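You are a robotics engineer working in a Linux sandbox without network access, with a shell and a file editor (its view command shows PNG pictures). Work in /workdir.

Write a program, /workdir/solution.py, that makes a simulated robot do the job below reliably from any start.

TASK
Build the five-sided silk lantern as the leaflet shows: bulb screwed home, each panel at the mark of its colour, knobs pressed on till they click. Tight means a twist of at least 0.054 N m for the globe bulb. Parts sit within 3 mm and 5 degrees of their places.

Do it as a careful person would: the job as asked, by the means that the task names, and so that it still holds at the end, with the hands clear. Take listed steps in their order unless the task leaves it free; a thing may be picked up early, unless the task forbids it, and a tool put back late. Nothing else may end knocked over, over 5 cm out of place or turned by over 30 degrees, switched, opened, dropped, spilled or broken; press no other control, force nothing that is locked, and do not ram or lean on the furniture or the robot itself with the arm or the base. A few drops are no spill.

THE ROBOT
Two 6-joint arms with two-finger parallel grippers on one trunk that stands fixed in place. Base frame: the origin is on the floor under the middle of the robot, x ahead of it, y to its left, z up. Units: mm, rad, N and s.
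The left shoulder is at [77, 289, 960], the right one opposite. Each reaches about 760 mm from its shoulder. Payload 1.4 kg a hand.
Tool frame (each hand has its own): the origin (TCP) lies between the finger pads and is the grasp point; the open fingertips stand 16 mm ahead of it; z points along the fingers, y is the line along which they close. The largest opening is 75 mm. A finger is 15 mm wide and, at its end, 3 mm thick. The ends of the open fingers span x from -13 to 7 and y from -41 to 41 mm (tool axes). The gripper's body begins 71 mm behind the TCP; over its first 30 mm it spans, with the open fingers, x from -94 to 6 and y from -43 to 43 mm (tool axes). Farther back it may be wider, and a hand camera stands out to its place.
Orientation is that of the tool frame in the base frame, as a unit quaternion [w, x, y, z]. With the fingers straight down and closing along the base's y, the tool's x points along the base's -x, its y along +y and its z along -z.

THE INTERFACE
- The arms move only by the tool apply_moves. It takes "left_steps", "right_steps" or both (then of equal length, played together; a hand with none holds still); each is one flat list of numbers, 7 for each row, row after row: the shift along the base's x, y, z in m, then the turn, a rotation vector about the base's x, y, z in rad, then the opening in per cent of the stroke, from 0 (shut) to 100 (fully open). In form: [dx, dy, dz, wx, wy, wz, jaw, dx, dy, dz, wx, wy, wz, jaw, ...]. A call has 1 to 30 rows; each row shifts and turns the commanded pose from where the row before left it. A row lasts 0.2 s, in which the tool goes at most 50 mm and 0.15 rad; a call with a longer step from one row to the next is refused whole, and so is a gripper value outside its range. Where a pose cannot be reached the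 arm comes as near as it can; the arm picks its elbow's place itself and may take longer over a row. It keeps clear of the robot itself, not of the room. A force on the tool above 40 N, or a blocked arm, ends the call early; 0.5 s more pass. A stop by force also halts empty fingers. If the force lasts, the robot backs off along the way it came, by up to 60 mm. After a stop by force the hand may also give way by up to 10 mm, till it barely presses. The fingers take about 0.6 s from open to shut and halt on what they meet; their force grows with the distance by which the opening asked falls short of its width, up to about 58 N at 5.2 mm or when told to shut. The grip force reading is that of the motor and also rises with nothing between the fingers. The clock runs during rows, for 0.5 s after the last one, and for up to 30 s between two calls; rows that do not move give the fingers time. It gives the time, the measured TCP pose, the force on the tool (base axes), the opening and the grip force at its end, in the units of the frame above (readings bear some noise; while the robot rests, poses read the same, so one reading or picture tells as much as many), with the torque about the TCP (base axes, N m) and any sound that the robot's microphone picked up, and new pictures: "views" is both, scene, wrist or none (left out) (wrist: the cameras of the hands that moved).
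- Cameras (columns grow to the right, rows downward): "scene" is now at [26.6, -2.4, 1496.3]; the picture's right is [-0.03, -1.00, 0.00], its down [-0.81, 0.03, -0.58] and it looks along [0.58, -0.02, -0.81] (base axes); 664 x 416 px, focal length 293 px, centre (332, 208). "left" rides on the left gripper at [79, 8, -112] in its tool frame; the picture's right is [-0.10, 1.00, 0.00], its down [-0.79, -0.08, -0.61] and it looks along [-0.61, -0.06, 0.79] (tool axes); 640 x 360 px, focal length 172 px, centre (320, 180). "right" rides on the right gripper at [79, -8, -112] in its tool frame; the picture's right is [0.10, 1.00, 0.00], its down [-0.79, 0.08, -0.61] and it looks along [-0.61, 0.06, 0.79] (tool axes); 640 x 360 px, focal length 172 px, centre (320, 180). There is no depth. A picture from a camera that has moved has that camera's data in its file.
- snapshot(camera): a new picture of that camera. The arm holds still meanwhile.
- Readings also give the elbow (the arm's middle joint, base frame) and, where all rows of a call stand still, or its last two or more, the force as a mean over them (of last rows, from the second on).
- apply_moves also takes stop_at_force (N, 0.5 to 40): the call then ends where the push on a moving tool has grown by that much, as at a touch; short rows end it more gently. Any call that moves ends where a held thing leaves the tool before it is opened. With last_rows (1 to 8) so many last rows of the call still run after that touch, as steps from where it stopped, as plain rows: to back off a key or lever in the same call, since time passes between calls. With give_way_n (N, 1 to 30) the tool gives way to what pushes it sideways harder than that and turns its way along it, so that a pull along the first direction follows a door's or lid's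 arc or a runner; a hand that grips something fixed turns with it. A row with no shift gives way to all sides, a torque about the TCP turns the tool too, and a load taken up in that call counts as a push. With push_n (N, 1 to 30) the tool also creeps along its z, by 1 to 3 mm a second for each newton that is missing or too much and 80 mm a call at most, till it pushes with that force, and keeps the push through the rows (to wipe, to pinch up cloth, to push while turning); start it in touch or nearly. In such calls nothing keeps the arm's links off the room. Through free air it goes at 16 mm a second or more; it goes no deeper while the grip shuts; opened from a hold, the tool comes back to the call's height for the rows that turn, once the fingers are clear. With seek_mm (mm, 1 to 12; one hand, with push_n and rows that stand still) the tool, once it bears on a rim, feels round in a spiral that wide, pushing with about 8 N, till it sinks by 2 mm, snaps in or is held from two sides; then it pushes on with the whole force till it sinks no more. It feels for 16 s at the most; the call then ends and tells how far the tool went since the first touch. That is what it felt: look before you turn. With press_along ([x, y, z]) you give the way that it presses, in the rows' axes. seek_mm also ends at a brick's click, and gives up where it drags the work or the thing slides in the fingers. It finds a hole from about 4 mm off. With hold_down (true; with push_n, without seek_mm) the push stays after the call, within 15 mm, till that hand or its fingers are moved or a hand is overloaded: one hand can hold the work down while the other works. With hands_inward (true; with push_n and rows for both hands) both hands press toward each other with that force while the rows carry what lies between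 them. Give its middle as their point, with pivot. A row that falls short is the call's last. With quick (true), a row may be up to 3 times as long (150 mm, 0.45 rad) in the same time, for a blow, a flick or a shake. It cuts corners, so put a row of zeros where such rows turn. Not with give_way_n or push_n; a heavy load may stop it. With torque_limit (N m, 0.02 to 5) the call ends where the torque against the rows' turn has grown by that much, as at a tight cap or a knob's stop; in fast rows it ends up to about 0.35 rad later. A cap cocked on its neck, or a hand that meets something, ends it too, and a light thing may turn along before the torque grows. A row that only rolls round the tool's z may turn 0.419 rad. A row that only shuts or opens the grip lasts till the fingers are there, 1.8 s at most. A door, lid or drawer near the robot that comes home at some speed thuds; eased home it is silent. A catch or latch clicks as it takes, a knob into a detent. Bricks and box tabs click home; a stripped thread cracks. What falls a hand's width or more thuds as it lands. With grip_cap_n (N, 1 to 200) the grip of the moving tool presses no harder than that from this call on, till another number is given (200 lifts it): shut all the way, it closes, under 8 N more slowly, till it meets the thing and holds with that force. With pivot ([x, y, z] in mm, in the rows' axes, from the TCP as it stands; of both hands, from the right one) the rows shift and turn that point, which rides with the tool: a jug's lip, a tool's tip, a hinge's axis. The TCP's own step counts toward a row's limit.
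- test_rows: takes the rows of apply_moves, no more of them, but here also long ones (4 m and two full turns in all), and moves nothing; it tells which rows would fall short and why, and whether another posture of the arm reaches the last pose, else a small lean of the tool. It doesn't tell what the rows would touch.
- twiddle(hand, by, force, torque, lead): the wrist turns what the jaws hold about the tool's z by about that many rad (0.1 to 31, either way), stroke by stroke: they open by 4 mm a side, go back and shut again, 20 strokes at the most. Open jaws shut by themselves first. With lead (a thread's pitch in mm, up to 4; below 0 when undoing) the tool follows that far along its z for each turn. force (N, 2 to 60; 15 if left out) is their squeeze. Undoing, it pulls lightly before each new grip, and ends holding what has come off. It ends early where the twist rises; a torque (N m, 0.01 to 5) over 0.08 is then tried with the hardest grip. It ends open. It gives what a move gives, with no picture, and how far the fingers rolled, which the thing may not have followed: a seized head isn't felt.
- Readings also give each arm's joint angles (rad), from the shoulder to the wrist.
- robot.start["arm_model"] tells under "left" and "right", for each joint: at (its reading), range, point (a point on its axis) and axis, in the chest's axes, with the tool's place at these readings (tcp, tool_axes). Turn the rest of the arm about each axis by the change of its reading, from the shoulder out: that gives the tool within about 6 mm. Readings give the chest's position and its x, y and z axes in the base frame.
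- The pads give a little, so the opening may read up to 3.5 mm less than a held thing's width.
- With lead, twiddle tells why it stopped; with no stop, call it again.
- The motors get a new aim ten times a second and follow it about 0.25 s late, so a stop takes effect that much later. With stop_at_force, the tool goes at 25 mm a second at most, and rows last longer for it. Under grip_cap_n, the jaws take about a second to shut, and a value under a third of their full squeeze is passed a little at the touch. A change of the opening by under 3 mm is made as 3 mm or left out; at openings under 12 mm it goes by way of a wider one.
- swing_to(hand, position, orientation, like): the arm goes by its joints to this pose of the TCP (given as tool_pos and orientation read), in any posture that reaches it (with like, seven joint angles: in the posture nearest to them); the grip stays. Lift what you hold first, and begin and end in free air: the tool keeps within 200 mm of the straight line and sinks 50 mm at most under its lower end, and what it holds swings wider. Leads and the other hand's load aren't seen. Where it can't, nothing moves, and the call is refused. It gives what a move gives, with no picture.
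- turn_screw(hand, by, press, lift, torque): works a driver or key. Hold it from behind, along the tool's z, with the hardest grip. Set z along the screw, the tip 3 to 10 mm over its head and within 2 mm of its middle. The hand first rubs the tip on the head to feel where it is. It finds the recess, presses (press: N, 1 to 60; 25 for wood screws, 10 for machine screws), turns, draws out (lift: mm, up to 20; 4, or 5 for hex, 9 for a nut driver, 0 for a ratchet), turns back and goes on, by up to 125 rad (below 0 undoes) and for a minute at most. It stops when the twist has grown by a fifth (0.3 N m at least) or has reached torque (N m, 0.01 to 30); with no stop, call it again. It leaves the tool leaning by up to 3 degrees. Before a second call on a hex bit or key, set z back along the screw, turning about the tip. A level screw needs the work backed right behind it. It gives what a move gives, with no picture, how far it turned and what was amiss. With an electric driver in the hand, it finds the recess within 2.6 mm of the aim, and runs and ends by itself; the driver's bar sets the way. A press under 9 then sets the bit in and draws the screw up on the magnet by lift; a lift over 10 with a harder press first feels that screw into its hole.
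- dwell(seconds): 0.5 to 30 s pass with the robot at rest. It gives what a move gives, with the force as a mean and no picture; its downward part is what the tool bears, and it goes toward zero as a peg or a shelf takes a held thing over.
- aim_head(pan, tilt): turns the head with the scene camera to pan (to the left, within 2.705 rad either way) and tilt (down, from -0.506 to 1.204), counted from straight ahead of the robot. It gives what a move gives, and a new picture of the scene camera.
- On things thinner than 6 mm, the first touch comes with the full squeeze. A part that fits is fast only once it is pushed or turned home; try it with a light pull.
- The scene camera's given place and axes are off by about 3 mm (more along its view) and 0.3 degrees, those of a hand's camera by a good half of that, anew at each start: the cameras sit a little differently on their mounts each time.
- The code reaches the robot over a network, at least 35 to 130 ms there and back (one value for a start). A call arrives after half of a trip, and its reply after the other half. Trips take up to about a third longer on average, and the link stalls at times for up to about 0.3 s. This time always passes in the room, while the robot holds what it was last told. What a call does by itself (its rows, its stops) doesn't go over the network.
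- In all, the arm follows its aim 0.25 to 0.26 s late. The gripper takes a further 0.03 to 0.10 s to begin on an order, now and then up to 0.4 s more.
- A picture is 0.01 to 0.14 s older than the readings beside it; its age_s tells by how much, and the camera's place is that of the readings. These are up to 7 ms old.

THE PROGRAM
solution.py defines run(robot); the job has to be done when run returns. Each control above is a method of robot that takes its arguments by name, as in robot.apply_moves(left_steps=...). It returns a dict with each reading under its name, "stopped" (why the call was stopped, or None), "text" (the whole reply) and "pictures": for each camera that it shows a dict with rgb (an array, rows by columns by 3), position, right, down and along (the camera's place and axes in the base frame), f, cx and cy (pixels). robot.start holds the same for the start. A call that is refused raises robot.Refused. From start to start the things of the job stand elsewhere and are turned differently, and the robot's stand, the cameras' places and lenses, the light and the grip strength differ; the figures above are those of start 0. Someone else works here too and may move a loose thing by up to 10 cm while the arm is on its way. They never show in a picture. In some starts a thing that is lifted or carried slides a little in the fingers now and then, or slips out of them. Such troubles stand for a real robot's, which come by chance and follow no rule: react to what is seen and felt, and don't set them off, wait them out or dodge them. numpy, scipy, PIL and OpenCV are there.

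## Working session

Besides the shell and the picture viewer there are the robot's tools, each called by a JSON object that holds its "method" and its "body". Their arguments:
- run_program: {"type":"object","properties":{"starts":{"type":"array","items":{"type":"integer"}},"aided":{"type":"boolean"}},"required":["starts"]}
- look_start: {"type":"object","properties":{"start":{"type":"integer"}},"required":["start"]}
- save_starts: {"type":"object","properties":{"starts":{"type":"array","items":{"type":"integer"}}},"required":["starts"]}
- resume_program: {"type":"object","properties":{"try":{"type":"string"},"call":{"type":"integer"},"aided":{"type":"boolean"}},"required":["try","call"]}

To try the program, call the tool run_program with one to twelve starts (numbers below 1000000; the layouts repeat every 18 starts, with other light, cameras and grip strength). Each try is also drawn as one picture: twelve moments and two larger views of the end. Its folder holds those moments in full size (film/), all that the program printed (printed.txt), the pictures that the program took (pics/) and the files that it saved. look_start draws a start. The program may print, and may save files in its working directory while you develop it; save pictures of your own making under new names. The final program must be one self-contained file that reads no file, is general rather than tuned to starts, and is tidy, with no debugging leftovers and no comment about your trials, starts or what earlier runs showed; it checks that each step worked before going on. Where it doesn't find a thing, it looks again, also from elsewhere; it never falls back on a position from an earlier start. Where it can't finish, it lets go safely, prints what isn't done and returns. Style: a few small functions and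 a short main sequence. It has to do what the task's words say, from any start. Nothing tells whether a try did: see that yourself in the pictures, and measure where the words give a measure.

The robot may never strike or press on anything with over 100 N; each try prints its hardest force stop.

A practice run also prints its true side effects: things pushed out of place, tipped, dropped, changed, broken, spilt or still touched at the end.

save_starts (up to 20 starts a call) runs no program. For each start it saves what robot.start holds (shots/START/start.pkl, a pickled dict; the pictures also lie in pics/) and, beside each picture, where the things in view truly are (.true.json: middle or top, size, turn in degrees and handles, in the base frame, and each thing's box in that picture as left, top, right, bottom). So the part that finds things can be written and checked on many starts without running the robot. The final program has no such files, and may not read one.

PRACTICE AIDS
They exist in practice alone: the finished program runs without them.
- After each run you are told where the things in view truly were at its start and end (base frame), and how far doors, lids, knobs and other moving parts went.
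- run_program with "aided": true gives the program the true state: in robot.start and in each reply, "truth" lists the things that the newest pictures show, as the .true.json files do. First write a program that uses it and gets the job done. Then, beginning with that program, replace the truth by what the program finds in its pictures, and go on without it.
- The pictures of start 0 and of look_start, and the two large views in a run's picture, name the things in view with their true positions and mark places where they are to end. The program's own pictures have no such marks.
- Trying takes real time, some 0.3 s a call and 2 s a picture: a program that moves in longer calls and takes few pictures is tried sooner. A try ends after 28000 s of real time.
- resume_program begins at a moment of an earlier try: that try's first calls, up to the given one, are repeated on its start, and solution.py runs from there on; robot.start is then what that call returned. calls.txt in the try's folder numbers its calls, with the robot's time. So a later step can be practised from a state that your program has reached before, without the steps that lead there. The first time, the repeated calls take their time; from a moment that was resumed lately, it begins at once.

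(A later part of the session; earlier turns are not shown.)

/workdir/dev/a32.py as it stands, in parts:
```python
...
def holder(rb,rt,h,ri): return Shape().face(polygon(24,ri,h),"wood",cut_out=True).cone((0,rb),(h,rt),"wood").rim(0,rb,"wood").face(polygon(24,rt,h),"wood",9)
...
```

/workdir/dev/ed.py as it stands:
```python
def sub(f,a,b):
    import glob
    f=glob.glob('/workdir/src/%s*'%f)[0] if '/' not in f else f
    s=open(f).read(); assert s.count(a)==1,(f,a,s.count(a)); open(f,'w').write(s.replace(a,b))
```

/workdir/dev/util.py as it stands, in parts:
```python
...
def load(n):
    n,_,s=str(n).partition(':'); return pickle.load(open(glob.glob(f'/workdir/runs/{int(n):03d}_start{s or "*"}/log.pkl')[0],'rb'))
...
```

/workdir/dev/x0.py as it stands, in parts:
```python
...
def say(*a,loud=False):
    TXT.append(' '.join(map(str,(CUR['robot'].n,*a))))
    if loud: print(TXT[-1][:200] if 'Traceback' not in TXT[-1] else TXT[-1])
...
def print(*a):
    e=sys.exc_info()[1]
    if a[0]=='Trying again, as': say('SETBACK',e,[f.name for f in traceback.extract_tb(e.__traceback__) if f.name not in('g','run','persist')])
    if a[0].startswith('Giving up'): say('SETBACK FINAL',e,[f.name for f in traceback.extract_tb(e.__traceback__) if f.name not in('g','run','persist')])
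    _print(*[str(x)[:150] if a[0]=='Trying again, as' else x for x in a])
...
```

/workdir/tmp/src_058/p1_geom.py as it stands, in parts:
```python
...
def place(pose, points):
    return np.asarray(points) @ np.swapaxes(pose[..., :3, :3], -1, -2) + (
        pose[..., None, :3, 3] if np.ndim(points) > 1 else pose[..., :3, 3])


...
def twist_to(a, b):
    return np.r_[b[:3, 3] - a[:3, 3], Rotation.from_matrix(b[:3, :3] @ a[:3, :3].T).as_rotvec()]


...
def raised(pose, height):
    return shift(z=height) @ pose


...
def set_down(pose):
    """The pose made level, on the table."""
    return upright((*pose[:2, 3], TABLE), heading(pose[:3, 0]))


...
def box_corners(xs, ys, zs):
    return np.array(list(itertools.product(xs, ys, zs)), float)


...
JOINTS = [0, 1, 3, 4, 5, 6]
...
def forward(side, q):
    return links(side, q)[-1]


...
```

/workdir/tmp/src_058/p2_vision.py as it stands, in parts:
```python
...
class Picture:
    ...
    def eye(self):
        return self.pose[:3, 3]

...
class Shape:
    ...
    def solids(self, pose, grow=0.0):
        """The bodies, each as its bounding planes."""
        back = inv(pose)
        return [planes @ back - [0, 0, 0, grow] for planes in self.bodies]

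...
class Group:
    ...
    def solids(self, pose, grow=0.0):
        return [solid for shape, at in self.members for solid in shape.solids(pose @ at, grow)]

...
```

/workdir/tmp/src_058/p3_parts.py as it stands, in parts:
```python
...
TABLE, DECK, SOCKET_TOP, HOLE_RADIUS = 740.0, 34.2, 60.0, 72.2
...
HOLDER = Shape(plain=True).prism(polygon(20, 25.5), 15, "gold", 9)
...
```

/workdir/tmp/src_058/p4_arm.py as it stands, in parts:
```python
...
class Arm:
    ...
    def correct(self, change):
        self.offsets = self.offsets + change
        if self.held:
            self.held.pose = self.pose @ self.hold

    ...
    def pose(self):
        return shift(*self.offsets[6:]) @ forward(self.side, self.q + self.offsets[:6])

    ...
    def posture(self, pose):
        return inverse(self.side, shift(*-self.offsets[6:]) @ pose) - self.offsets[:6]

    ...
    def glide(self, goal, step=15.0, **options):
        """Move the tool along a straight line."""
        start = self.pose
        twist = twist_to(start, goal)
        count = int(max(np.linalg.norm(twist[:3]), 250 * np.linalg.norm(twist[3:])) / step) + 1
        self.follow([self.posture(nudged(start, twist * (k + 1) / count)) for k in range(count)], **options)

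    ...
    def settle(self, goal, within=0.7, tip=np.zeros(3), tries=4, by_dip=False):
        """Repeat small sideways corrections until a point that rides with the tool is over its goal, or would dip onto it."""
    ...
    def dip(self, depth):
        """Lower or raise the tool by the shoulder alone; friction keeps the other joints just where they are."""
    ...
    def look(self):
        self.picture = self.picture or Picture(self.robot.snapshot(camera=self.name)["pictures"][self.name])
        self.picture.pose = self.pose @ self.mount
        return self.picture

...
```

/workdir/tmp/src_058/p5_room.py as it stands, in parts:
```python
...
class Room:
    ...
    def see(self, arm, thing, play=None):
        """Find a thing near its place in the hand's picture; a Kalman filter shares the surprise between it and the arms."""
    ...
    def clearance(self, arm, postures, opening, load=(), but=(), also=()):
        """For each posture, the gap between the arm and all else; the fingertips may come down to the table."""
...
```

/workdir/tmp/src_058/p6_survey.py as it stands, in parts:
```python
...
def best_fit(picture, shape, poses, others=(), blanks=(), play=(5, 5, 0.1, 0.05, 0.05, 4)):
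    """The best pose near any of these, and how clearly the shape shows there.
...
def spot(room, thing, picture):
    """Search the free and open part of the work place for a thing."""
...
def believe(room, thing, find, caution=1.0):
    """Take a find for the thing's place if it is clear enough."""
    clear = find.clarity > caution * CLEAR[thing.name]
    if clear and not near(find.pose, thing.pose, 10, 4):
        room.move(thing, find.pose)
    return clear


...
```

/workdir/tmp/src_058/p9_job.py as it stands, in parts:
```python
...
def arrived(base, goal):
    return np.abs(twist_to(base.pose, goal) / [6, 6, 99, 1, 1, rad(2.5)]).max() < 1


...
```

```bash
cd /workdir; grep -n -B22 -A22 "fingers missed" runs/058_start99/say.txt | cut -c1-150 | cut -d- -f2- | head -60
```

```text
460     l held ring 260/0.92 [-0.0 0.6 -0.1 -0.2 -0.0 0.1] 
462     l see base 234/0.72 [4.4 -2.1 4.6 -0.6 -0.1 0.6] 
462     l held ring 235/0.83 [-0.1 -0.0 -0.0 -0.0 -0.1 -0.1] 
465    glide [-0.0 1.7 22.2 0.7 -0.0 -0.0] F [0.8 -1.6 -0.6] o 34.1
466     l see base 190/0.75 [-2.7 -1.6 0.6 -0.0 0.2 -0.3] 
466     l held ring 247/0.87 [0.0 -0.0 -0.0 -0.0 0.0 0.0] 
466    aimed [2.4 1.5 21.7 0.6 -0.2 0.2] F [0.8 -1.6 -0.6] o 34.1
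473    settle [-0.0 1.0 20.9 0.4 -0.1 -0.0] F [0.3 -2.1 -1.1] o 34.1
474    dip [0.4 2.3 15.3 1.0 -0.2 0.0] F [-0.1 1.8 -0.1] o 34.1
475    dip [0.8 3.2 7.9 1.9 -0.3 0.0] F [0.2 0.4 -0.2] o 34.1
476    glide [-1.0 -0.0 -0.1 -0.1 0.2 -0.0] F [0.4 -2.9 3.0] o 34.1
477    bear [-1.0 0.6 -0.7 -0.1 0.2 -0.0] F [0.5 -1.9 3.5] o 34.1
478    bear [-1.0 0.6 -0.2 -0.2 0.2 -0.0] F [0.5 -1.9 0.9] o 34.1
481     l see base 462/0.73 [0.6 -0.7 0.2 -0.2 -0.2 -0.2] 
481     l see ring 231/0.83 [-0.1 -0.1 0.0 -0.3 0.2 -0.2] 
481    truth ring [-6.4 6.5 150.0] y54 t0;
482 CHECKPOINT s16
482 TAKE knob left cost 0.7 lean 10 10 [370.5 376.0 740.1]
484     l see knob 39/0.97 [-3.8 3.2 -1.0 -0.0 0.2 0.1] 
488     l see knob 0/0.00 [0.0 0.0 0.0 0.0 0.0 0.0] BAD
496   table felt dz 1.0 F [1.0 0.1 -0.5]
497     l see knob 0/0.00 [0.0 0.0 0.0 0.0 0.0 0.0] BAD
341:499 SETBACK the fingers missed the knob ['set_knob', 'build_in', 'bring', 'take']
503     l see knob 0/0.00 [0.0 0.0 0.0 0.0 0.0 0.0] BAD
503 SETBACK the knob is not where it was ['set_knob', 'build_in', 'bring', 'size_up', 'size_up_knob', 'sight']
505   spot knob [323.3 308.0 740.1] 0.52
505 TAKE knob left cost 0.9 lean 10 10 [315.2 378.3 740.1]
507     l see knob 39/0.97 [-2.8 3.4 -0.7 0.1 0.4 0.1] 
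509     l see knob 38/0.97 [-0.5 0.9 -0.7 -0.0 0.1 -0.0] 
516   table felt dz -1.1 F [1.8 1.6 -1.6]
517     l see knob 36/0.94 [0.2 -0.2 -0.4 0.0 0.3 -0.0] 
520   gripped 17.7 [-0.5 0.0 -1.4 0.0 -0.2 0.0] F [-1.0 -0.1 0.3]
522     l held knob 32/0.89 [0.3 -0.0 0.0 -0.0 0.0 0.0] 
524     l see ring 327/0.83 [-0.0 -4.9 4.1 -1.1 -0.0 -0.1] 
524     l held knob 31/0.80 [-0.1 -0.1 -0.0 0.0 -0.0 0.0] 
527    glide [-0.5 -0.5 9.4 0.1 0.6 0.1] F [2.3 -0.8 1.1] o 17.7
528     l see ring 329/0.84 [-0.8 -0.6 1.1 -0.0 -0.1 -0.1] 
528     l held knob 36/0.92 [0.2 -0.1 0.0 -0.0 0.0 0.0] 
528    aimed [-0.6 0.4 8.4 -0.0 0.7 0.2] F [2.3 -0.8 1.1] o 17.7
531    dip [-0.1 0.5 11.1 -0.0 0.3 0.2] F [2.5 -0.5 0.8] o 17.7
532    settle [0.0 0.2 11.1 0.0 0.3 0.1] F [1.7 -0.3 -0.3] o 17.7
534    dip [-1.1 0.6 1.8 0.1 1.3 0.2] F [-1.8 -0.3 -0.2] o 17.7
536    dip [-0.1 0.5 -0.3 0.1 1.4 0.2] F [-3.4 -0.6 3.7] o 17.7
537    glide [-0.1 0.2 0.9 -0.0 -0.1 0.1] F [3.4 -0.5 3.1] o 17.7
538    bear [-0.8 0.3 -0.2 -0.0 -0.1 0.1] F [1.7 0.1 8.0] o 17.7
```

```bash
cd /workdir/dev; cat > a108.py <<'E'
from util import *
import re
for d in sorted(glob.glob('/workdir/runs/05[348]_start*')):
    L=pickle.load(open(d+'/log.pkl','rb')); out=[]; z0=None
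    for i,r in enumerate(L[:260]):
        f=r.get('follow')
        if f and f['push']==-5.0:
            a=f['arm']; s=1 if a=='left' else -1
            P0,P1,G=forward(s,f['q0']),forward(s,f['q']),forward(s,f['goal'][-1])
            first=L[i-1].get('kw',{}).get('grip_cap_n') or L[i-2].get('kw',{}).get('grip_cap_n') and not L[i-1].get('pictures')
            t=twist_to(P0,G)
            out.append('%s%s(%d,%d°) dz%.0f o%.1f F%.0f'%('| ' if first else '',a[0],np.linalg.norm(t[:2]),t[5]*57.3,P1[2,3]-G[2,3],r[a+'_opening'],r[a+'_wrist_force'][2]))
    print(d[-12:],*out)
E
python a108.py
```

```text
/053_start54 | r(119,17°) dz2 o30.1 F-8 r(41,-3°) dz3 o29.9 F-8 r(27,-2°) dz3 o29.9 F-8
/053_start55 | r(38,-7°) dz1 o32.3 F-5 r(39,-7°) dz5 o30.1 F-5 r(40,-13°) dz7 o29.8 F-1 | r(7,-1°) dz0 o31.7 F-3 r(12,0°) dz1 o31.4 F-4 | r(7,-1°) dz1 o31.4 F-4 r(12,0°) dz1 o31.0 F-5
/053_start57 | r(27,19°) dz2 o31.3 F-4 r(30,14°) dz3 o31.1 F-4
/053_start58 | l(92,24°) dz7 o29.6 F-2 l(62,14°) dz9 o29.3 F3 l(64,3°) dz9 o28.9 F3 l(74,0°) dz10 o28.9 F5 | r(26,-3°) dz6 o30.4 F-4 r(41,-5°) dz6 o30.4 F-5 r(36,-3°) dz7 o30.0 F-7
/053_start60 | r(0,-9°) dz2 o31.0 F-1 r(1,-11°) dz3 o31.0 F-1 r(2,-6°) dz3 o31.0 F-1
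/053_start61 | r(91,-1°) dz4 o31.8 F-6 r(44,-3°) dz5 o31.5 F-7 r(41,-2°) dz6 o31.1 F-6
/053_start63 | r(87,-2°) dz5 o30.6 F-5 r(44,-4°) dz5 o30.5 F-6 r(32,0°) dz7 o30.4 F-6 | r(7,0°) dz2 o31.7 F-5 r(17,0°) dz2 o31.6 F-4 r(23,1°) dz3 o31.0 F-8 r(24,-1°) dz3 o30.9 F-5 | r(6,-2°) dz4 o31.0 F-2 r(13,-2°) dz4 o30.6 F-2 r(18,-3°) dz5 o30.6 F-4
/053_start64 | r(114,-21°) dz5 o30.4 F-6 r(44,-8°) dz6 o30.2 F-6 r(35,0°) dz6 o30.0 F-5
/053_start66 | l(72,17°) dz1 o31.2 F-1 l(55,-2°) dz1 o30.4 F6 l(60,-6°) dz2 o30.4 F5 l(59,-4°) dz2 o30.0 F7 | r(19,-2°) dz5 o31.2 F-3 r(33,-4°) dz5 o31.2 F-3 r(42,0°) dz7 o30.4 F-5 r(46,3°) dz8 o30.0 F-3 | r(9,4°) dz1 o31.2 F-2 r(17,3°) dz2 o31.2 F-4 r(26,6°) dz3 o31.2 F-4
/053_start67 | r(8,0°) dz-2 o32.0 F-6 r(15,0°) dz0 o31.4 F-7 r(16,-2°) dz0 o31.4 F-6 r(18,-4°) dz1 o31.4 F-6
/053_start69 | r(102,5°) dz1 o32.9 F-8 r(42,2°) dz3 o32.3 F-8 r(30,2°) dz3 o32.2 F-7
/053_start71 | l(31,-31°) dz7 o31.4 F-1 l(41,-23°) dz9 o30.0 F-4 l(48,-17°) dz12 o29.5 F-3 l(53,0°) dz12 o29.3 F-4 | r(12,0°) dz2 o32.1 F-4 r(21,1°) dz2 o32.1 F-4 r(27,1°) dz3 o32.1 F-5 | r(11,0°) dz-2 o33.5 F-8 r(18,1°) dz-3 o33.5 F-8
/054_start72 | r(122,-27°) dz10 o27.3 F-5 r(46,-20°) dz22 o0.0 F-1 | r(42,-97°) dz11 o27.9 F-2 r(43,1°) dz13 o28.2 F-1 r(54,4°) dz16 o0.0 F-0 | r(40,-87°) dz9 o29.4 F-0 r(34,-20°) dz14 o28.5 F-1 r(47,-21°) dz17 o0.0 F1 | r(35,-86°) dz12 o29.1 F0 r(31,15°) dz11 o28.5 F4 r(39,23°) dz12 o0.0 F-0 | r(19,-53°) dz8 o29.4 F-1 r(18,-24°) dz11 o29.1 F1 r(14,-8°) dz11 o29.8 F6 r(14,-7°) dz11 o29.8 F8 | r(4,-5°) dz0 o32.5 F-3 r(8,-7°) dz2 o31.6 F-2 r(11,-5°) dz3 o30.4 F-4 r(13,-5°) dz3 o30.4 F-4 | r(4,-3°) dz-1 o31.6 F-5 r(8,-5°) dz-1 o31.6 F-5
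/054_start73 | r(35,-8°) dz1 o32.0 F-6 r(38,-8°) dz4 o30.3 F-5 r(43,-11°) dz6 o29.6 F-4
/054_start74 | r(72,52°) dz8 o30.7 F-2 r(45,14°) dz12 o28.6 F-1 r(52,14°) dz12 o28.1 F-2 r(54,0°) dz14 o28.1 F-2 | r(15,-1°) dz0 o31.7 F-7 r(28,0°) dz2 o30.7 F-6 r(33,-4°) dz2 o30.5 F-4 r(40,-6°) dz3 o30.2 F-5
/054_start76 | l(80,23°) dz0 o31.1 F-3 l(56,13°) dz2 o30.4 F-4 l(51,1°) dz2 o30.4 F-2 l(56,-2°) dz3 o30.4 F-2
/054_start77 | r(40,7°) dz1 o31.3 F-6 r(48,8°) dz2 o30.9 F-7 r(48,0°) dz3 o30.6 F-7 r(45,-1°) dz3 o30.6 F-6 | r(8,0°) dz0 o32.0 F-5 r(16,-1°) dz1 o32.0 F-5 r(21,-1°) dz2 o31.3 F-7 r(19,1°) dz2 o30.9 F-7 | r(4,3°) dz0 o32.0 F-4 r(8,3°) dz1 o31.3 F-4 r(11,3°) dz1 o31.3 F-6
/054_start80 | r(38,-29°) dz3 o31.7 F-3 r(40,-11°) dz3 o31.4 F-4 r(46,-2°) dz3 o31.4 F-6 r(51,2°) dz4 o30.7 F-5 | r(7,5°) dz-0 o33.0 F-4 r(13,7°) dz1 o32.3 F-5 r(19,5°) dz2 o31.0 F-5 r(25,3°) dz2 o30.7 F-6 | r(6,3°) dz-0 o32.7 F-4 r(11,5°) dz1 o32.3 F-4 r(15,4°) dz1 o32.0 F-6 r(20,3°) dz2 o31.4 F-4
/054_start83 | r(84,14°) dz3 o31.1 F-7 r(44,7°) dz4 o30.8 F-4 r(39,1°) dz4 o30.8 F-5
/054_start84 | l(81,19°) dz1 o30.7 F1 l(59,4°) dz1 o30.7 F5 l(67,0°) dz1 o30.3 F6 l(71,-4°) dz1 o30.3 F10 | l(17,-2°) dz2 o31.4 F-4 l(28,-4°) dz2 o31.4 F-2 l(37,-3°) dz2 o31.1 F-2 l(40,0°) dz2 o30.7 F-2 | r(7,3°) dz1 o32.2 F-4 r(14,5°) dz1 o31.8 F-3
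/054_start86 | r(74,-25°) dz1 o31.8 F-4 r(39,-11°) dz3 o30.4 F-5 r(37,-8°) dz3 o30.4 F-5 | r(6,-1°) dz-1 o32.9 F-4 r(12,-2°) dz-1 o32.9 F-6 | r(6,-1°) dz0 o32.5 F-6
/054_start88 | r(94,19°) dz5 o31.4 F-5 r(47,7°) dz6 o31.1 F-3 r(45,1°) dz8 o30.7 F-1 | r(8,2°) dz-0 o32.9 F-4 r(16,4°) dz0 o32.6 F-6 r(22,5°) dz1 o32.6 F-6
/054_start89 | l(46,-31°) dz5 o31.0 F-3 l(46,-24°) dz6 o30.6 F-2 l(39,-5°) dz7 o30.6 F-2 l(49,-4°) dz7 o30.2 F-3 | l(11,1°) dz4 o31.9 F-5 l(23,1°) dz4 o31.7 F-3 l(30,0°) dz4 o31.5 F-5 l(34,-4°) dz5 o31.4 F-5 | l(8,-3°) dz2 o31.9 F-3 l(17,-3°) dz2 o31.4 F-5 l(23,-4°) dz3 o31.4 F-4 l(28,-6°) dz3 o31.2 F-3
/054_start90 | r(150,19°) dz4 o29.7 F-8 r(42,20°) dz7 o29.4 F-6 r(35,1°) dz8 o29.2 F-6
058_start102 | l(81,24°) dz3 o30.4 F-4 l(50,-3°) dz5 o29.8 F-3 l(43,-1°) dz6 o29.4 F-2
058_start103
058_start105 | r(101,3°) dz3 o32.4 F-7 r(44,2°) dz3 o32.0 F-8 r(30,1°) dz4 o32.0 F-6
058_start106 | r(95,20°) dz4 o32.0 F-4 r(48,10°) dz6 o30.4 F-4 r(51,9°) dz7 o30.2 F-3 | r(7,0°) dz0 o33.3 F-4 r(13,1°) dz1 o33.0 F-5 | r(7,0°) dz2 o33.0 F-4 r(14,1°) dz2 o32.8 F-6
058_start107 | l(46,-32°) dz8 o30.6 F-1 l(49,-25°) dz12 o29.1 F-3 l(44,-6°) dz13 o29.1 F-0 l(55,-6°) dz13 o28.8 F-2 | r(19,0°) dz0 o32.6 F-4 r(30,1°) dz1 o32.5 F-8 r(30,0°) dz2 o32.3 F-6
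058_start108 | r(127,24°) dz6 o28.6 F-7 r(45,21°) dz10 o27.8 F-5 r(47,3°) dz19 o0.0 F-0 | r(31,71°) dz9 o30.1 F-2 r(28,23°) dz15 o0.0 F0 | r(6,93°) dz11 o0.0 F-0 | r(11,40°) dz5 o31.2 F-2 r(23,19°) dz7 o29.6 F-4 r(28,16°) dz8 o29.4 F-2 r(27,0°) dz8 o29.4 F3 | r(13,0°) dz1 o32.3 F-3 r(25,-1°) dz1 o32.3 F-6 r(36,-1°) dz2 o32.0 F-6
/058_start91 | r(37,-8°) dz0 o31.5 F-3 r(34,0°) dz2 o30.8 F-7 r(26,2°) dz2 o30.8 F-7
/058_start93 | r(31,-20°) dz3 o30.7 F-4 r(38,-20°) dz5 o30.2 F-1 r(31,-4°) dz5 o29.9 F-1 r(33,-1°) dz5 o29.9 F1 | r(11,0°) dz-0 o32.2 F-4 r(17,1°) dz0 o31.7 F-2 | r(8,-1°) dz-0 o32.0 F-5 r(12,-1°) dz-1 o31.7 F-2
/058_start94 | l(89,23°) dz6 o30.1 F-2 l(63,12°) dz7 o29.9 F2 l(66,5°) dz8 o29.7 F3 l(74,-1°) dz8 o29.2 F6 | r(23,-4°) dz5 o31.3 F-5 r(39,-4°) dz6 o31.1 F-5 r(43,-3°) dz6 o30.8 F-5
/058_start95 | r(41,7°) dz3 o31.0 F-6 r(47,6°) dz4 o30.7 F-6 r(48,0°) dz5 o30.4 F-3 | r(8,0°) dz-1 o33.3 F-7
/058_start96 | r(0,-9°) dz1 o31.6 F-3 r(1,-5°) dz1 o31.6 F-4
/058_start99 | r(109,-1°) dz5 o31.9 F-6 r(48,0°) dz5 o31.9 F-6 r(42,0°) dz5 o31.6 F-7
```

```bash
cd /workdir/dev; cat > a109.py <<'E'
from util import *
import re,collections
S=collections.defaultdict(list)
for d in sorted(glob.glob('/workdir/runs/05[348]_start*')):
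    L=pickle.load(open(d+'/log.pkl','rb')); by={r['n']:r for r in L}
    for line in open(d+'/say.txt'):
        m=re.match(r'(\d+) TAKE (.*) (left|right) cost (\S+) lean (\d+)',line)
        if m:
            n=int(m[1]); name=m[2].split()[-1]; a=m[3]; F=[]
            for k in range(n+1,n+30):
                r=by.get(k)
                if r is None: break
                if a+'_wrist_force' in r:
                    if 'grip_cap_n' in r['kw']: break
                    F.append(r[a+'_wrist_force'][2]); last=r
            P=forward(1 if a=='left' else -1,np.array(last[a+'_joint angles'])[JOINTS])
            S[name].append((round(max(F),1),round(F[-1],1),round(math.degrees(math.asin(P[2,1]))),int(m[5]),d.split('_')[-1],n))
for k,v in S.items():
    print(k,len(v),sorted(v)[::-1][:(40 if k=='bulb' else 7)])
E
python a109.py
```

```text
bulb 60 [(31.5, 20.7, 19, 29, 'start93', 129), (31.5, 20.7, 19, 29, 'start93', 117), (30.9, 21.2, 19, 29, 'start93', 85), (20.4, 19.0, 16, 24, 'start93', 67), (11.0, 4.7, 37, 39, 'start67', 37), (9.7, 0.3, 20, 29, 'start93', 103), (7.2, 6.3, -24, 30, 'start58', 80), (7.2, 5.7, 24, 24, 'start91', 66), (6.7, 6.2, -20, 31, 'start94', 87), (6.4, 6.4, 33, 33, 'start55', 94), (6.2, 4.9, 32, 42, 'start103', 17), (6.1, 5.9, 32, 33, 'start99', 34), (5.7, 5.1, -26, 31, 'start93', 169), (5.7, 3.7, -15, 31, 'start93', 157), (5.5, 5.5, -20, 31, 'start76', 66), (5.5, 5.3, -27, 31, 'start93', 146), (5.4, 5.4, 33, 33, 'start73', 67), (5.2, 5.0, -11, 31, 'start93', 192), (5.2, 5.0, -11, 14, 'start93', 204), (5.1, 3.8, -11, 26, 'start93', 181), (4.8, 4.8, 30, 42, 'start74', 78), (4.0, 3.0, 21, 24, 'start63', 68), (3.6, 3.5, 33, 33, 'start108', 139), (3.6, 2.5, 13, 30, 'start83', 65), (3.3, 3.3, 21, 33, 'start96', 34), (3.0, 1.5, 0, 20, 'start95', 51), (2.8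, 2.2, 21, 33, 'start60', 34), (2.6, 2.6, 33, 33, 'start90', 39), (2.4, 1.5, 0, 20, 'start77', 71), (2.0, 0.7, -45, 42, 'start88', 229), (1.9, 0.9, 7, 31, 'start88', 57), (1.8, 1.1, -3, 31, 'start71', 91), (1.7, 1.7, 33, 33, 'start72', 159), (1.7, 0.0, 11, 33, 'start102', 56), (1.5, 1.5, -3, 10, 'start80', 98), (1.5, 0.6, 5, 30, 'start94', 107), (1.5, 0.1, 9, 42, 'start61', 36), (1.5, 0.0, 10, 33, 'start84', 76), (1.4, 1.2, 11, 33, 'start66', 77), (1.4, 0.7, 5, 40, 'start57', 36)]
post 197 [(2.3, 2.3, 1, 0, 'start77', 250), (2.0, 0.7, -3, 10, 'start93', 374), (1.9, 0.9, 1, 0, 'start69', 234), (1.9, 0.9, -1, 20, 'start58', 338), (1.9, -0.4, 3, 10, 'start102', 233), (1.8, 1.4, 0, 10, 'start80', 344), (1.8, 0.7, -4, 0, 'start66', 293)]
panel 174 [(12.9, 0.8, 3, 30, 'start90', 406), (6.4, 2.5, 6, 50, 'start76', 422), (2.6, 0.5, 4, 20, 'start99', 356), (2.2, 0.2, -1, 10, 'start103', 300), (2.1, 2.1, 5, 10, 'start83', 334), (2.0, 0.3, 2, 20, 'start94', 424), (2.0, -0.1, 1, 10, 'start96', 328)]
knob 189 [(18.2, -0.2, -1, 20, 'start80', 584), (18.1, 1.0, -1, 10, 'start57', 473), (17.4, 0.4, -1, 10, 'start96', 469), (17.3, -0.9, 5, 10, 'start73', 500), (15.6, 0.5, 0, 0, 'start66', 625), (15.5, 4.6, 2, 20, 'start86', 604), (14.9, -1.8, 0, 0, 'start102', 622)]
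ring 33 [(6.2, 5.7, -3, 0, 'start66', 519), (5.0, 3.4, -3, 0, 'start102', 482), (4.8, 4.8, 3, 0, 'start91', 475), (4.8, 4.5, 6, 10, 'start103', 433), (4.1, 4.1, 2, 10, 'start71', 553), (4.1, 4.1, 2, 0, 'start71', 546), (3.9, 3.9, 0, 10, 'start95', 490)]
```

```bash
cd /workdir/dev; cat > t.py <<'E'
from ed import sub
sub('p3','for roll in range(-30, 31, 15) for lean in range(-100, 101, 10) if abs(roll * lean) <= 1500]','for roll in range(-24, 25, 12) for lean in range(-100, 101, 10) if abs(roll * lean) <= 1500]')
sub('p8','''        believe(room, bulb, spot(room, bulb, arm.look()))
''','''        believe(room, room.holder, best_fit(arm.look(), HOLDER, [room.holder.pose], room.solids(room.holder), play=FAR_OFF))
        believe(room, bulb, spot(room, bulb, arm.look()))
''')
sub('p5','''DRAGGED, ASKEW, ANY_SLIP =''','''FAR_OFF = (10, 10, 0.1, 0.05, 0.05, 0.1)
DRAGGED, ASKEW, ANY_SLIP =''')
sub('p8','''def approach(room, arm, part, grasp, distance, must_see):
''','''def over_table(tool, opening):
    """How high the lower fingertip is above the table."""
    return place(tool, box_corners((-7, 6), (-opening / 2 - 3, opening / 2 + 3), [16]))[:, 2].min() - TABLE


def approach(room, arm, part, grasp, distance, must_see):
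''')
sub('p8','''    if room.clearance(arm, arm.posture(goal), arm.opening, but=room.things) < -6:''','''    goal = raised(goal, max(2 - over_table(goal, arm.opening), 0))
    if room.clearance(arm, arm.posture(goal), arm.opening, but=room.things) < -6:''')
sub('p8','''    arm.glide(goal, 12 if distance else 6)
    arm.settle(goal''','''    arm.glide(goal, 12 if distance else 6)
    if arm.force[2] > 7:
        arm.dip(-2)
    arm.settle(goal''')
sub('p8','''            tips = place(arm.pose, box_corners((-7, 6), (-arm.opening / 2, arm.opening / 2), [16]))
            arm.correct(np.eye(9)[8] * (TABLE - tips[:, 2].min()))
''','''            arm.correct(-np.eye(9)[8] * over_table(arm.pose, arm.opening))
''')
sub('p9','''"""Slide the base by its socket; the hand has to lead it, as it lags behind."""''','''"""Slide the base by its socket, leading it as it lags behind, until it is there or the fingers have ridden up."""''')
sub('p9','''        base.pose = set_down(arm.pose @ hold)
        room.see(arm, base, DRAGGED)
        if arrived(base, goal):
''','''        base.pose, risen = set_down(arm.pose @ hold), arm.pose[2, 3] - (lead @ grasp)[2, 3]
        room.see(arm, base, DRAGGED)
        if arrived(base, goal) or risen > 8.5:
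''')
sub('p9','''    for _ in range(3):
        if not arrived(room.base, goal):''','''    for _ in range(4):
        if not arrived(room.base, goal):''')
E
python t.py; cat ../src/p1*.py; cat a107.py; cat e24.py
```

```text
import contextlib
import copy
import itertools
import math
from collections import namedtuple

import cv2
import numpy as np
from scipy.linalg import block_diag
from scipy.sparse.csgraph import dijkstra
from scipy.spatial import ConvexHull
from scipy.spatial.transform import Rotation

# ---------------------------------------------------------------- geometry (mm, rad, 4x4 poses)

rad = math.radians
FIFTH = 2 * math.pi / 5
UP = np.array([0.0, 0.0, 1.0])


def shift(x=0.0, y=0.0, z=0.0):
    pose = np.eye(4)
    pose[:3, 3] = x, y, z
    return pose


def turn(axis, angle):
    """Turn about x, y or z (0, 1, 2); an array of angles gives an array of poses."""
    i, j = (axis + 1) % 3, (axis + 2) % 3
    pose = np.tile(np.eye(4), np.shape(angle) + (1, 1))
    pose[..., i, i] = pose[..., j, j] = np.cos(angle)
    pose[..., j, i] = np.sin(angle)
    pose[..., i, j] = -np.sin(angle)
    return pose


def inv(pose):
    return np.linalg.inv(pose)


def place(pose, points):
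    return np.asarray(points) @ np.swapaxes(pose[..., :3, :3], -1, -2) + (
        pose[..., None, :3, 3] if np.ndim(points) > 1 else pose[..., :3, 3])


def nudged(pose, twist):
    """The pose shifted by twist[:3] and turned about its own origin by twist[3:], in outer axes."""
    out = pose.copy()
    out[:3, :3] = Rotation.from_rotvec(twist[3:]).as_matrix() @ pose[:3, :3]
    out[:3, 3] += twist[:3]
    return out


def twist_to(a, b):
    return np.r_[b[:3, 3] - a[:3, 3], Rotation.from_matrix(b[:3, :3] @ a[:3, :3].T).as_rotvec()]


def near(a, b, distance, degrees):
    return np.all(np.linalg.norm(twist_to(a, b).reshape(2, 3), axis=1) < [distance, rad(degrees)])


def raised(pose, height):
    return shift(z=height) @ pose


def unit(v):
    return v / np.maximum(np.linalg.norm(v, axis=-1, keepdims=True), 1e-9)


def heading(v):
    return math.atan2(v[1], v[0])


def wrapped(angle, period=2 * math.pi):
    return (angle + period / 2) % period - period / 2


def upright(point, yaw=0.0):
    return shift(*point) @ turn(2, yaw)


def set_down(pose):
    """The pose made level, on the table."""
    return upright((*pose[:2, 3], TABLE), heading(pose[:3, 0]))


def spins(count):
    return turn(2, 2 * math.pi * np.arange(count) / count)


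def along(direction):
    """A turn that takes z to the direction by the shortest way."""
    azimuth = heading(direction)
    return turn(2, azimuth) @ turn(1, math.atan2(math.hypot(*direction[:2]), direction[2])) @ turn(2, -azimuth)


def polygon(count, radius, z=0.0):
    angles = 2 * math.pi * np.arange(count) / count
    return np.c_[radius * np.cos(angles), radius * np.sin(angles), np.full(count, z)]


def rectangle(xs, ys, z=0.0):
    return np.array([[xs[0], ys[0], z], [xs[1], ys[0], z], [xs[1], ys[1], z], [xs[0], ys[1], z]], float)


def box_corners(xs, ys, zs):
    return np.array(list(itertools.product(xs, ys, zs)), float)


# ---------------------------------------------------------------- arm kinematics

JOINTS = [0, 1, 3, 4, 5, 6]
LIMITS = np.array([[-2.58, -1.53, 0.45, -1.535, 0.04, -2.059], [3.01, 2.05, 3.05, 1.535, 3.1, 2.059]])
UPPER_ARM, FOREARM, WRIST_DROP = 264.0, (245.0, 60.0), 74.0
TOOL = turn(1, math.pi) @ shift(44.0, 0.0, 166.3)


def hand_pose(point, yaw, lean=0.0):
    """Tool pose with the fingers down and the camera behind; lean tips the fingers towards yaw."""
    return upright(point, yaw) @ turn(1, math.pi - lean)


def hand_poses(point, yaws, leans):
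    """The tool poses for all pairs of these yaws and leans, in degrees."""
    return hand_pose(point, *np.radians(list(itertools.product(yaws, leans))).T)


def shoulder(side):
    return np.array([60.0, 300.0 * side, 960.0])


def links(side, q):
    """Frames of the six joints and of the tool; side is +1 for left, and q may be an array of postures."""
    q = np.moveaxis(np.asarray(q), -1, 0)
    steps = [shift(*shoulder(side)) @ turn(2, -side * q[0]),
             shift(x=20) @ turn(1, q[1]),
             shift(z=UPPER_ARM) @ turn(1, q[2] - math.pi / 2),
             shift(FOREARM[0], 0, FOREARM[1]) @ turn(1, q[3] - math.pi / 2),
             shift(z=-WRIST_DROP) @ turn(0, side * (q[4] - math.pi / 2)),
             turn(2, side * q[5]), TOOL]
    return list(itertools.accumulate(steps, np.matmul))


def forward(side, q):
    return links(side, q)[-1]


def jacobian(side, q):
    *frames, tool = links(side, q)
    axes = [f[:3, k] * s for f, k, s in zip(frames, (2, 1, 1, 1, 0, 2), (-side, 1, 1, 1, side, side))]
    return np.array([np.r_[np.cross(a, tool[:3, 3] - f[:3, 3]), a] for a, f in zip(axes, frames)]).T


def inverse(side, pose):
    """Joint angles for a tool pose (or an array of them); the arm is stretched where it is too far."""
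    wrist = pose @ inv(TOOL)
    x, y, z = np.moveaxis(wrist[..., :3, 3] - shoulder(side), -1, 0)
    azimuth = np.arctan2(y, x)
    m = turn(2, -azimuth) @ wrist
    pitch = np.arctan2(m[..., 0, 2], m[..., 2, 2])
    out, up = np.hypot(x, y) - 20 + WRIST_DROP * np.sin(pitch), z + WRIST_DROP * np.cos(pitch)
    fore = math.hypot(*FOREARM)
    bend = np.arccos(np.clip((out ** 2 + up ** 2 - UPPER_ARM ** 2 - fore ** 2) / (2 * UPPER_ARM * fore), -1, 1))
    q2 = np.arctan2(out, up) - np.arctan2(fore * np.sin(bend), UPPER_ARM + fore * np.cos(bend))
    q3 = bend + heading(FOREARM)
    return np.stack([-side * azimuth, q2, q3, pitch + math.pi - q2 - q3,
                     math.pi / 2 - side * np.arcsin(np.clip(m[..., 1, 2], -1, 1)),
                     side * np.arctan2(m[..., 1, 0], m[..., 1, 1])], -1)


def leeway(q):
    """How far the posture is from the nearest joint limit."""
    return np.minimum(q - LIMITS[0], LIMITS[1] - q).min(-1)


from util import *
def top_shape(bottom=5):
    rim, notch = polygon(20, 11.3, POST_HEIGHT), rectangle((11, bottom), (-2.5, 2.5), POST_HEIGHT)
    outline = np.r_[rim[:7], place(turn(2, rad(126)), notch), rim[8:13], place(turn(2, rad(-126)), notch), rim[14:]]
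    return Shape().face(outline, "any", 1.2).turned((POST_HEIGHT + 0.5, 3.4), (POST_HEIGHT + PIN_LENGTH, 3.4))
S=top_shape()
for run in sys.argv[1:]:
    out=[]
    for c in cases(run,'see post'):
        if c['tag'].endswith('post') and c['share']>0.5 and c['pose'][2,3]<770:
            P=c['pose']; d=place(inv(P),c['pic'].eye)-POST_HEIGHT*UP; ob=math.degrees(math.acos(unit(d)[2]))
            if ob>42: continue
            t=min(c['truth'],key=lambda t:np.linalg.norm(np.array(t['centre'])-place(P,58*UP)))
            fs=[Fit(c['pic'],(),S,P@s,spread((1.5,1.5,0.5,0.05,0.05,6),P)) for s in spins(24)]
            e=np.array([wrapped(math.degrees(heading(f.pose[:3,0]))-t['yaw'],360) for f in fs]); n=np.array([f.count for f in fs]); k=n.argmax()
            out.append('%d(%d/%d %d°)'%(e[k],n[k],n[np.abs(wrapped(e-e[k],360))>15].max(),ob))
    print(run,*out,flush=True)
exec_src=None
def _after(r,room,f):
    if f.__name__.startswith(('set','screw','place')): report(room,f.__name__.split('_')[1])
    checkpoint(room,'s%d'%CUR.setdefault('k',0)); CUR['k']+=1
wrap('size_up',lambda room,b: CUR.__setitem__('b',b.pose),lambda r,room,b: say('  size_up',fmt(twist_to(CUR['b'],b.pose)*DEG),[(t['centre'],t['yaw'],t['tilt']) for t in things(room.robot.truth,b.name) if np.linalg.norm(np.array(t['centre'][:2])-place(b.pose,58*UP)[:2])<30],'mine',fmt(place(b.pose,58*UP)),round(math.degrees(heading(b.pose[:3,0]))),loud=b.name=='post'))
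wrap('take_aim',None,lambda r,room,arm,*a,**k: relp(arm,CUR['seat'](),'aimed') if CUR.get('seat') else None)
wrap('persist',None,_after)
_put=put
def put(room,arm,host,at,entry):
    if arm.held.name=="post" and room.setbacks==0 and arm.way_out is not None and host is room.base:
        k=CUR['kc']=CUR.get('kc',0)+1
        arm.way_out=shift(*np.random.default_rng(k+int(arm.pose[0,3])).normal(0,1.5,2),-5*(k%3))@arm.way_out; arm.withdraw(); say('INJECT drop',fmt(arm.pose[:3,3])); arm.grip(26); raise Setback('injected')
    _put(room,arm,host,at,entry)
for k in list(JOB)[4:]: del JOB[k]
JOB['screwing in the bulb']=[set_bulb]*0
run=guard(run)
```

```bash
cd /workdir; grep -n '.\{121,\}' src/p*.py | wc -l; grep -n '.\{121,\}' src/p*.py | cut -c5-; cat dev/ed.py; python -m pyflakes --version 2>&1 | head -1
```

```text
36
p2_vision.py:77:        """Offsets along the normals to the nearest steps out of each material, their quality, and how well they are lit."""
p2_vision.py:174:        ticks = [np.linspace(a, b, int((b - a) / 14) + 2) for a, b in zip(np.min(self.corners, 0), np.max(self.corners, 0))]
p2_vision.py:191:            normals = polygon(round(9 * radius ** 0.5), math.sqrt(1 - sine ** 2), sine) @ along(local - centre)[:3, :3].T
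p3_parts.py:30:    shape, tip = Shape().cone((0, 11.3), (POST_HEIGHT, 11.3), "walnut", 4).rim(0, 11.3, "walnut", 56), POST_HEIGHT + PIN_LENGTH - 2.9
p3_parts.py:64:        shape.face(place(end, [[46, y - 3, 6], [46, y + 3, 6], [46, y + 3, 23], [46, y - 3, 23]]), "pine", cut_out=True, sides=(0, 1, 3))
p3_parts.py:86:    shape = Shape().body(box_corners((135, 700), (17, 600), (0, 122))).body(box_corners((290, 700), (60, 600), (0, 270)))
p3_parts.py:87:    return shape.body(box_corners((360, 700), (-495, -1500), (0, 270))).body(box_corners((0, 360), (-960, -1500), (0, 110)))
p3_parts.py:120:             spins(1), 36, 21.6, 200, 50, TENON_LENGTH, -TENON_LENGTH, (2.5, 0.6, 0.2, 0.3, 4, 1), (4, 0.5, 4, 0.3, 4, 1))
p4_arm.py:118:            lead = np.where(step > 3e-4, np.maximum(lead, least[1]), np.where(step < -3e-4, np.minimum(lead, least[0]), lead))
p4_arm.py:136:        postures[:, joints] += np.linalg.lstsq((self.sway(point)[:, joints].T * weights).T, (twists * weights).T, None)[0].T
p4_arm.py:140:        """Repeat small sideways corrections until a point that rides with the tool is over its goal, or would dip onto it."""
p4_arm.py:162:        loops = np.c_[radius * np.sin(22 * phase), radius * np.sin(17 * phase + 1), np.zeros((28, 3)), yaw * np.sin(13 * phase)]
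p4_arm.py:186:        fit = locate(picture, (), finger_edges(), self.pose, spread((1.5, 1.5, 1.5, 0.12, 0.12, 0.12), picture.pose, self.pose), 0.7)
p5_room.py:4:ARM_BALLS = np.array([[2, 10, 0, 20, 55], [2, 120, 0, 60, 40], [2, 185, 0, 60, 40], [3, 0, 0, 0, 42], [4, 48, 0, 0, 38], [4, -20, 0, 0, 34],
p5_room.py:99:        """Find a thing near its place in the hand's picture; a Kalman filter shares the surprise between it and the arms."""
p5_room.py:117:        """Follow the held part's pose in the fingers; a jump is believed only where it suits the picture much better."""
p5_room.py:122:            fits = [Fit(*scene, BARE_BULB, part.pose, doubt, nudged(part.pose, twist), (3, 2, 1.5, 1.5)) for twist in twists]
p5_room.py:155:        """Batches of postures to pass through: first some above and behind both ends, then ever wider scattered ones."""
p5_room.py:161:            yield ends[0] + self.random.uniform(-0.1, 1.1, (100, 1)) * (ends[1] - ends[0]) + self.random.normal(0, scatter, (100, 6))
p6_survey.py:15:    room.panels = [room.add("panel", PANELS["silk"], AWAY @ slot, (0.5, 1, 0.3, 3, 0.2, 1), SILKS, rack) for slot in PANEL_SLOTS]
p6_survey.py:52:    room.table = locate(picture, TRUNK.solids(np.eye(4), 5), TABLE_TOP, leaflet @ shift(-342, 25), spread((12, 15, 0.1, 0.05, 0.05, 2))).pose
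p6_survey.py:59:    gaps = [thing.shape.distance(thing.pose, points + 8 * UP) for thing in room.things + room.furniture if thing not in but]
p7_plan.py:35:    """The least awkward way to take a part from its pose to one of the ends in one grasp, or in the one it is held in."""
p7_plan.py:44:        moves.append(Move(costs[k], arm, grasps[k], start @ kind.turns[picks[:, k].argmin()], ends[puts[:, k].argmin()]))
p7_plan.py:49:    return [at for at in seats if not any(thing.seated and near(thing.pose, host.pose @ at, 6, 360) for thing in room.things)]
p8_skills.py:35:    """Bring either hand's camera, if one can get there, to look down an axis on a point at this offset in the tool frame."""
p8_skills.py:51:        believe(room, room.holder, best_fit(arm.look(), HOLDER, [room.holder.pose], room.solids(room.holder), play=FAR_OFF))
p8_skills.py:81:        fits = [Fit(arm.look(), (), POST_TOP, post.pose @ spin, doubt, reaches=(8, 6, 4, 3, 2, 1.5)) for spin in spins(24)]
p8_skills.py:101:    angles, downs, distances = box_corners(np.radians([*range(-45, 46, 15), *range(135, 226, 15)]), (0.2, 0.6), (190, 240)).T
p8_skills.py:213:    """Set the held part's tip down where its way in most likely is; if it doesn't go in there, that grows less likely."""
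p8_skills.py:316:    """Take a part to the handiest of these seats on the host, leaving it on the way if need be; the hand keeps hold of it."""
p9_job.py:61:        ways = [(best_move(room, knob, knob.pose, stop), best_move(then, knob, stop, stop)) for stop in stops(then, knob)]
p9_job.py:103:    """Tool poses that hold the globe of the bulb in its socket, turned by these angles from straight ahead of the arm."""
p9_job.py:167:    """Press a knob on the pin that suits it best: first those with room round them, and those that only one arm reaches."""
p9_job.py:170:                min(table_gaps(room, knob.pose[None, :3, 3], [knob])[0], 22), np.linalg.norm(knob.pose[:3, 3] - shoulder(-1)))
p9_job.py:184:    """Take the hands out of what they were at. What has slipped out has most likely fallen back; what has clicked stays."""
def sub(f,a,b):
    import glob
    f=glob.glob('/workdir/src/%s*'%f)[0] if '/' not in f else f
    s=open(f).read(); assert s.count(a)==1,(f,a,s.count(a)); open(f,'w').write(s.replace(a,b))
python3.13: No module named pyflakes
```

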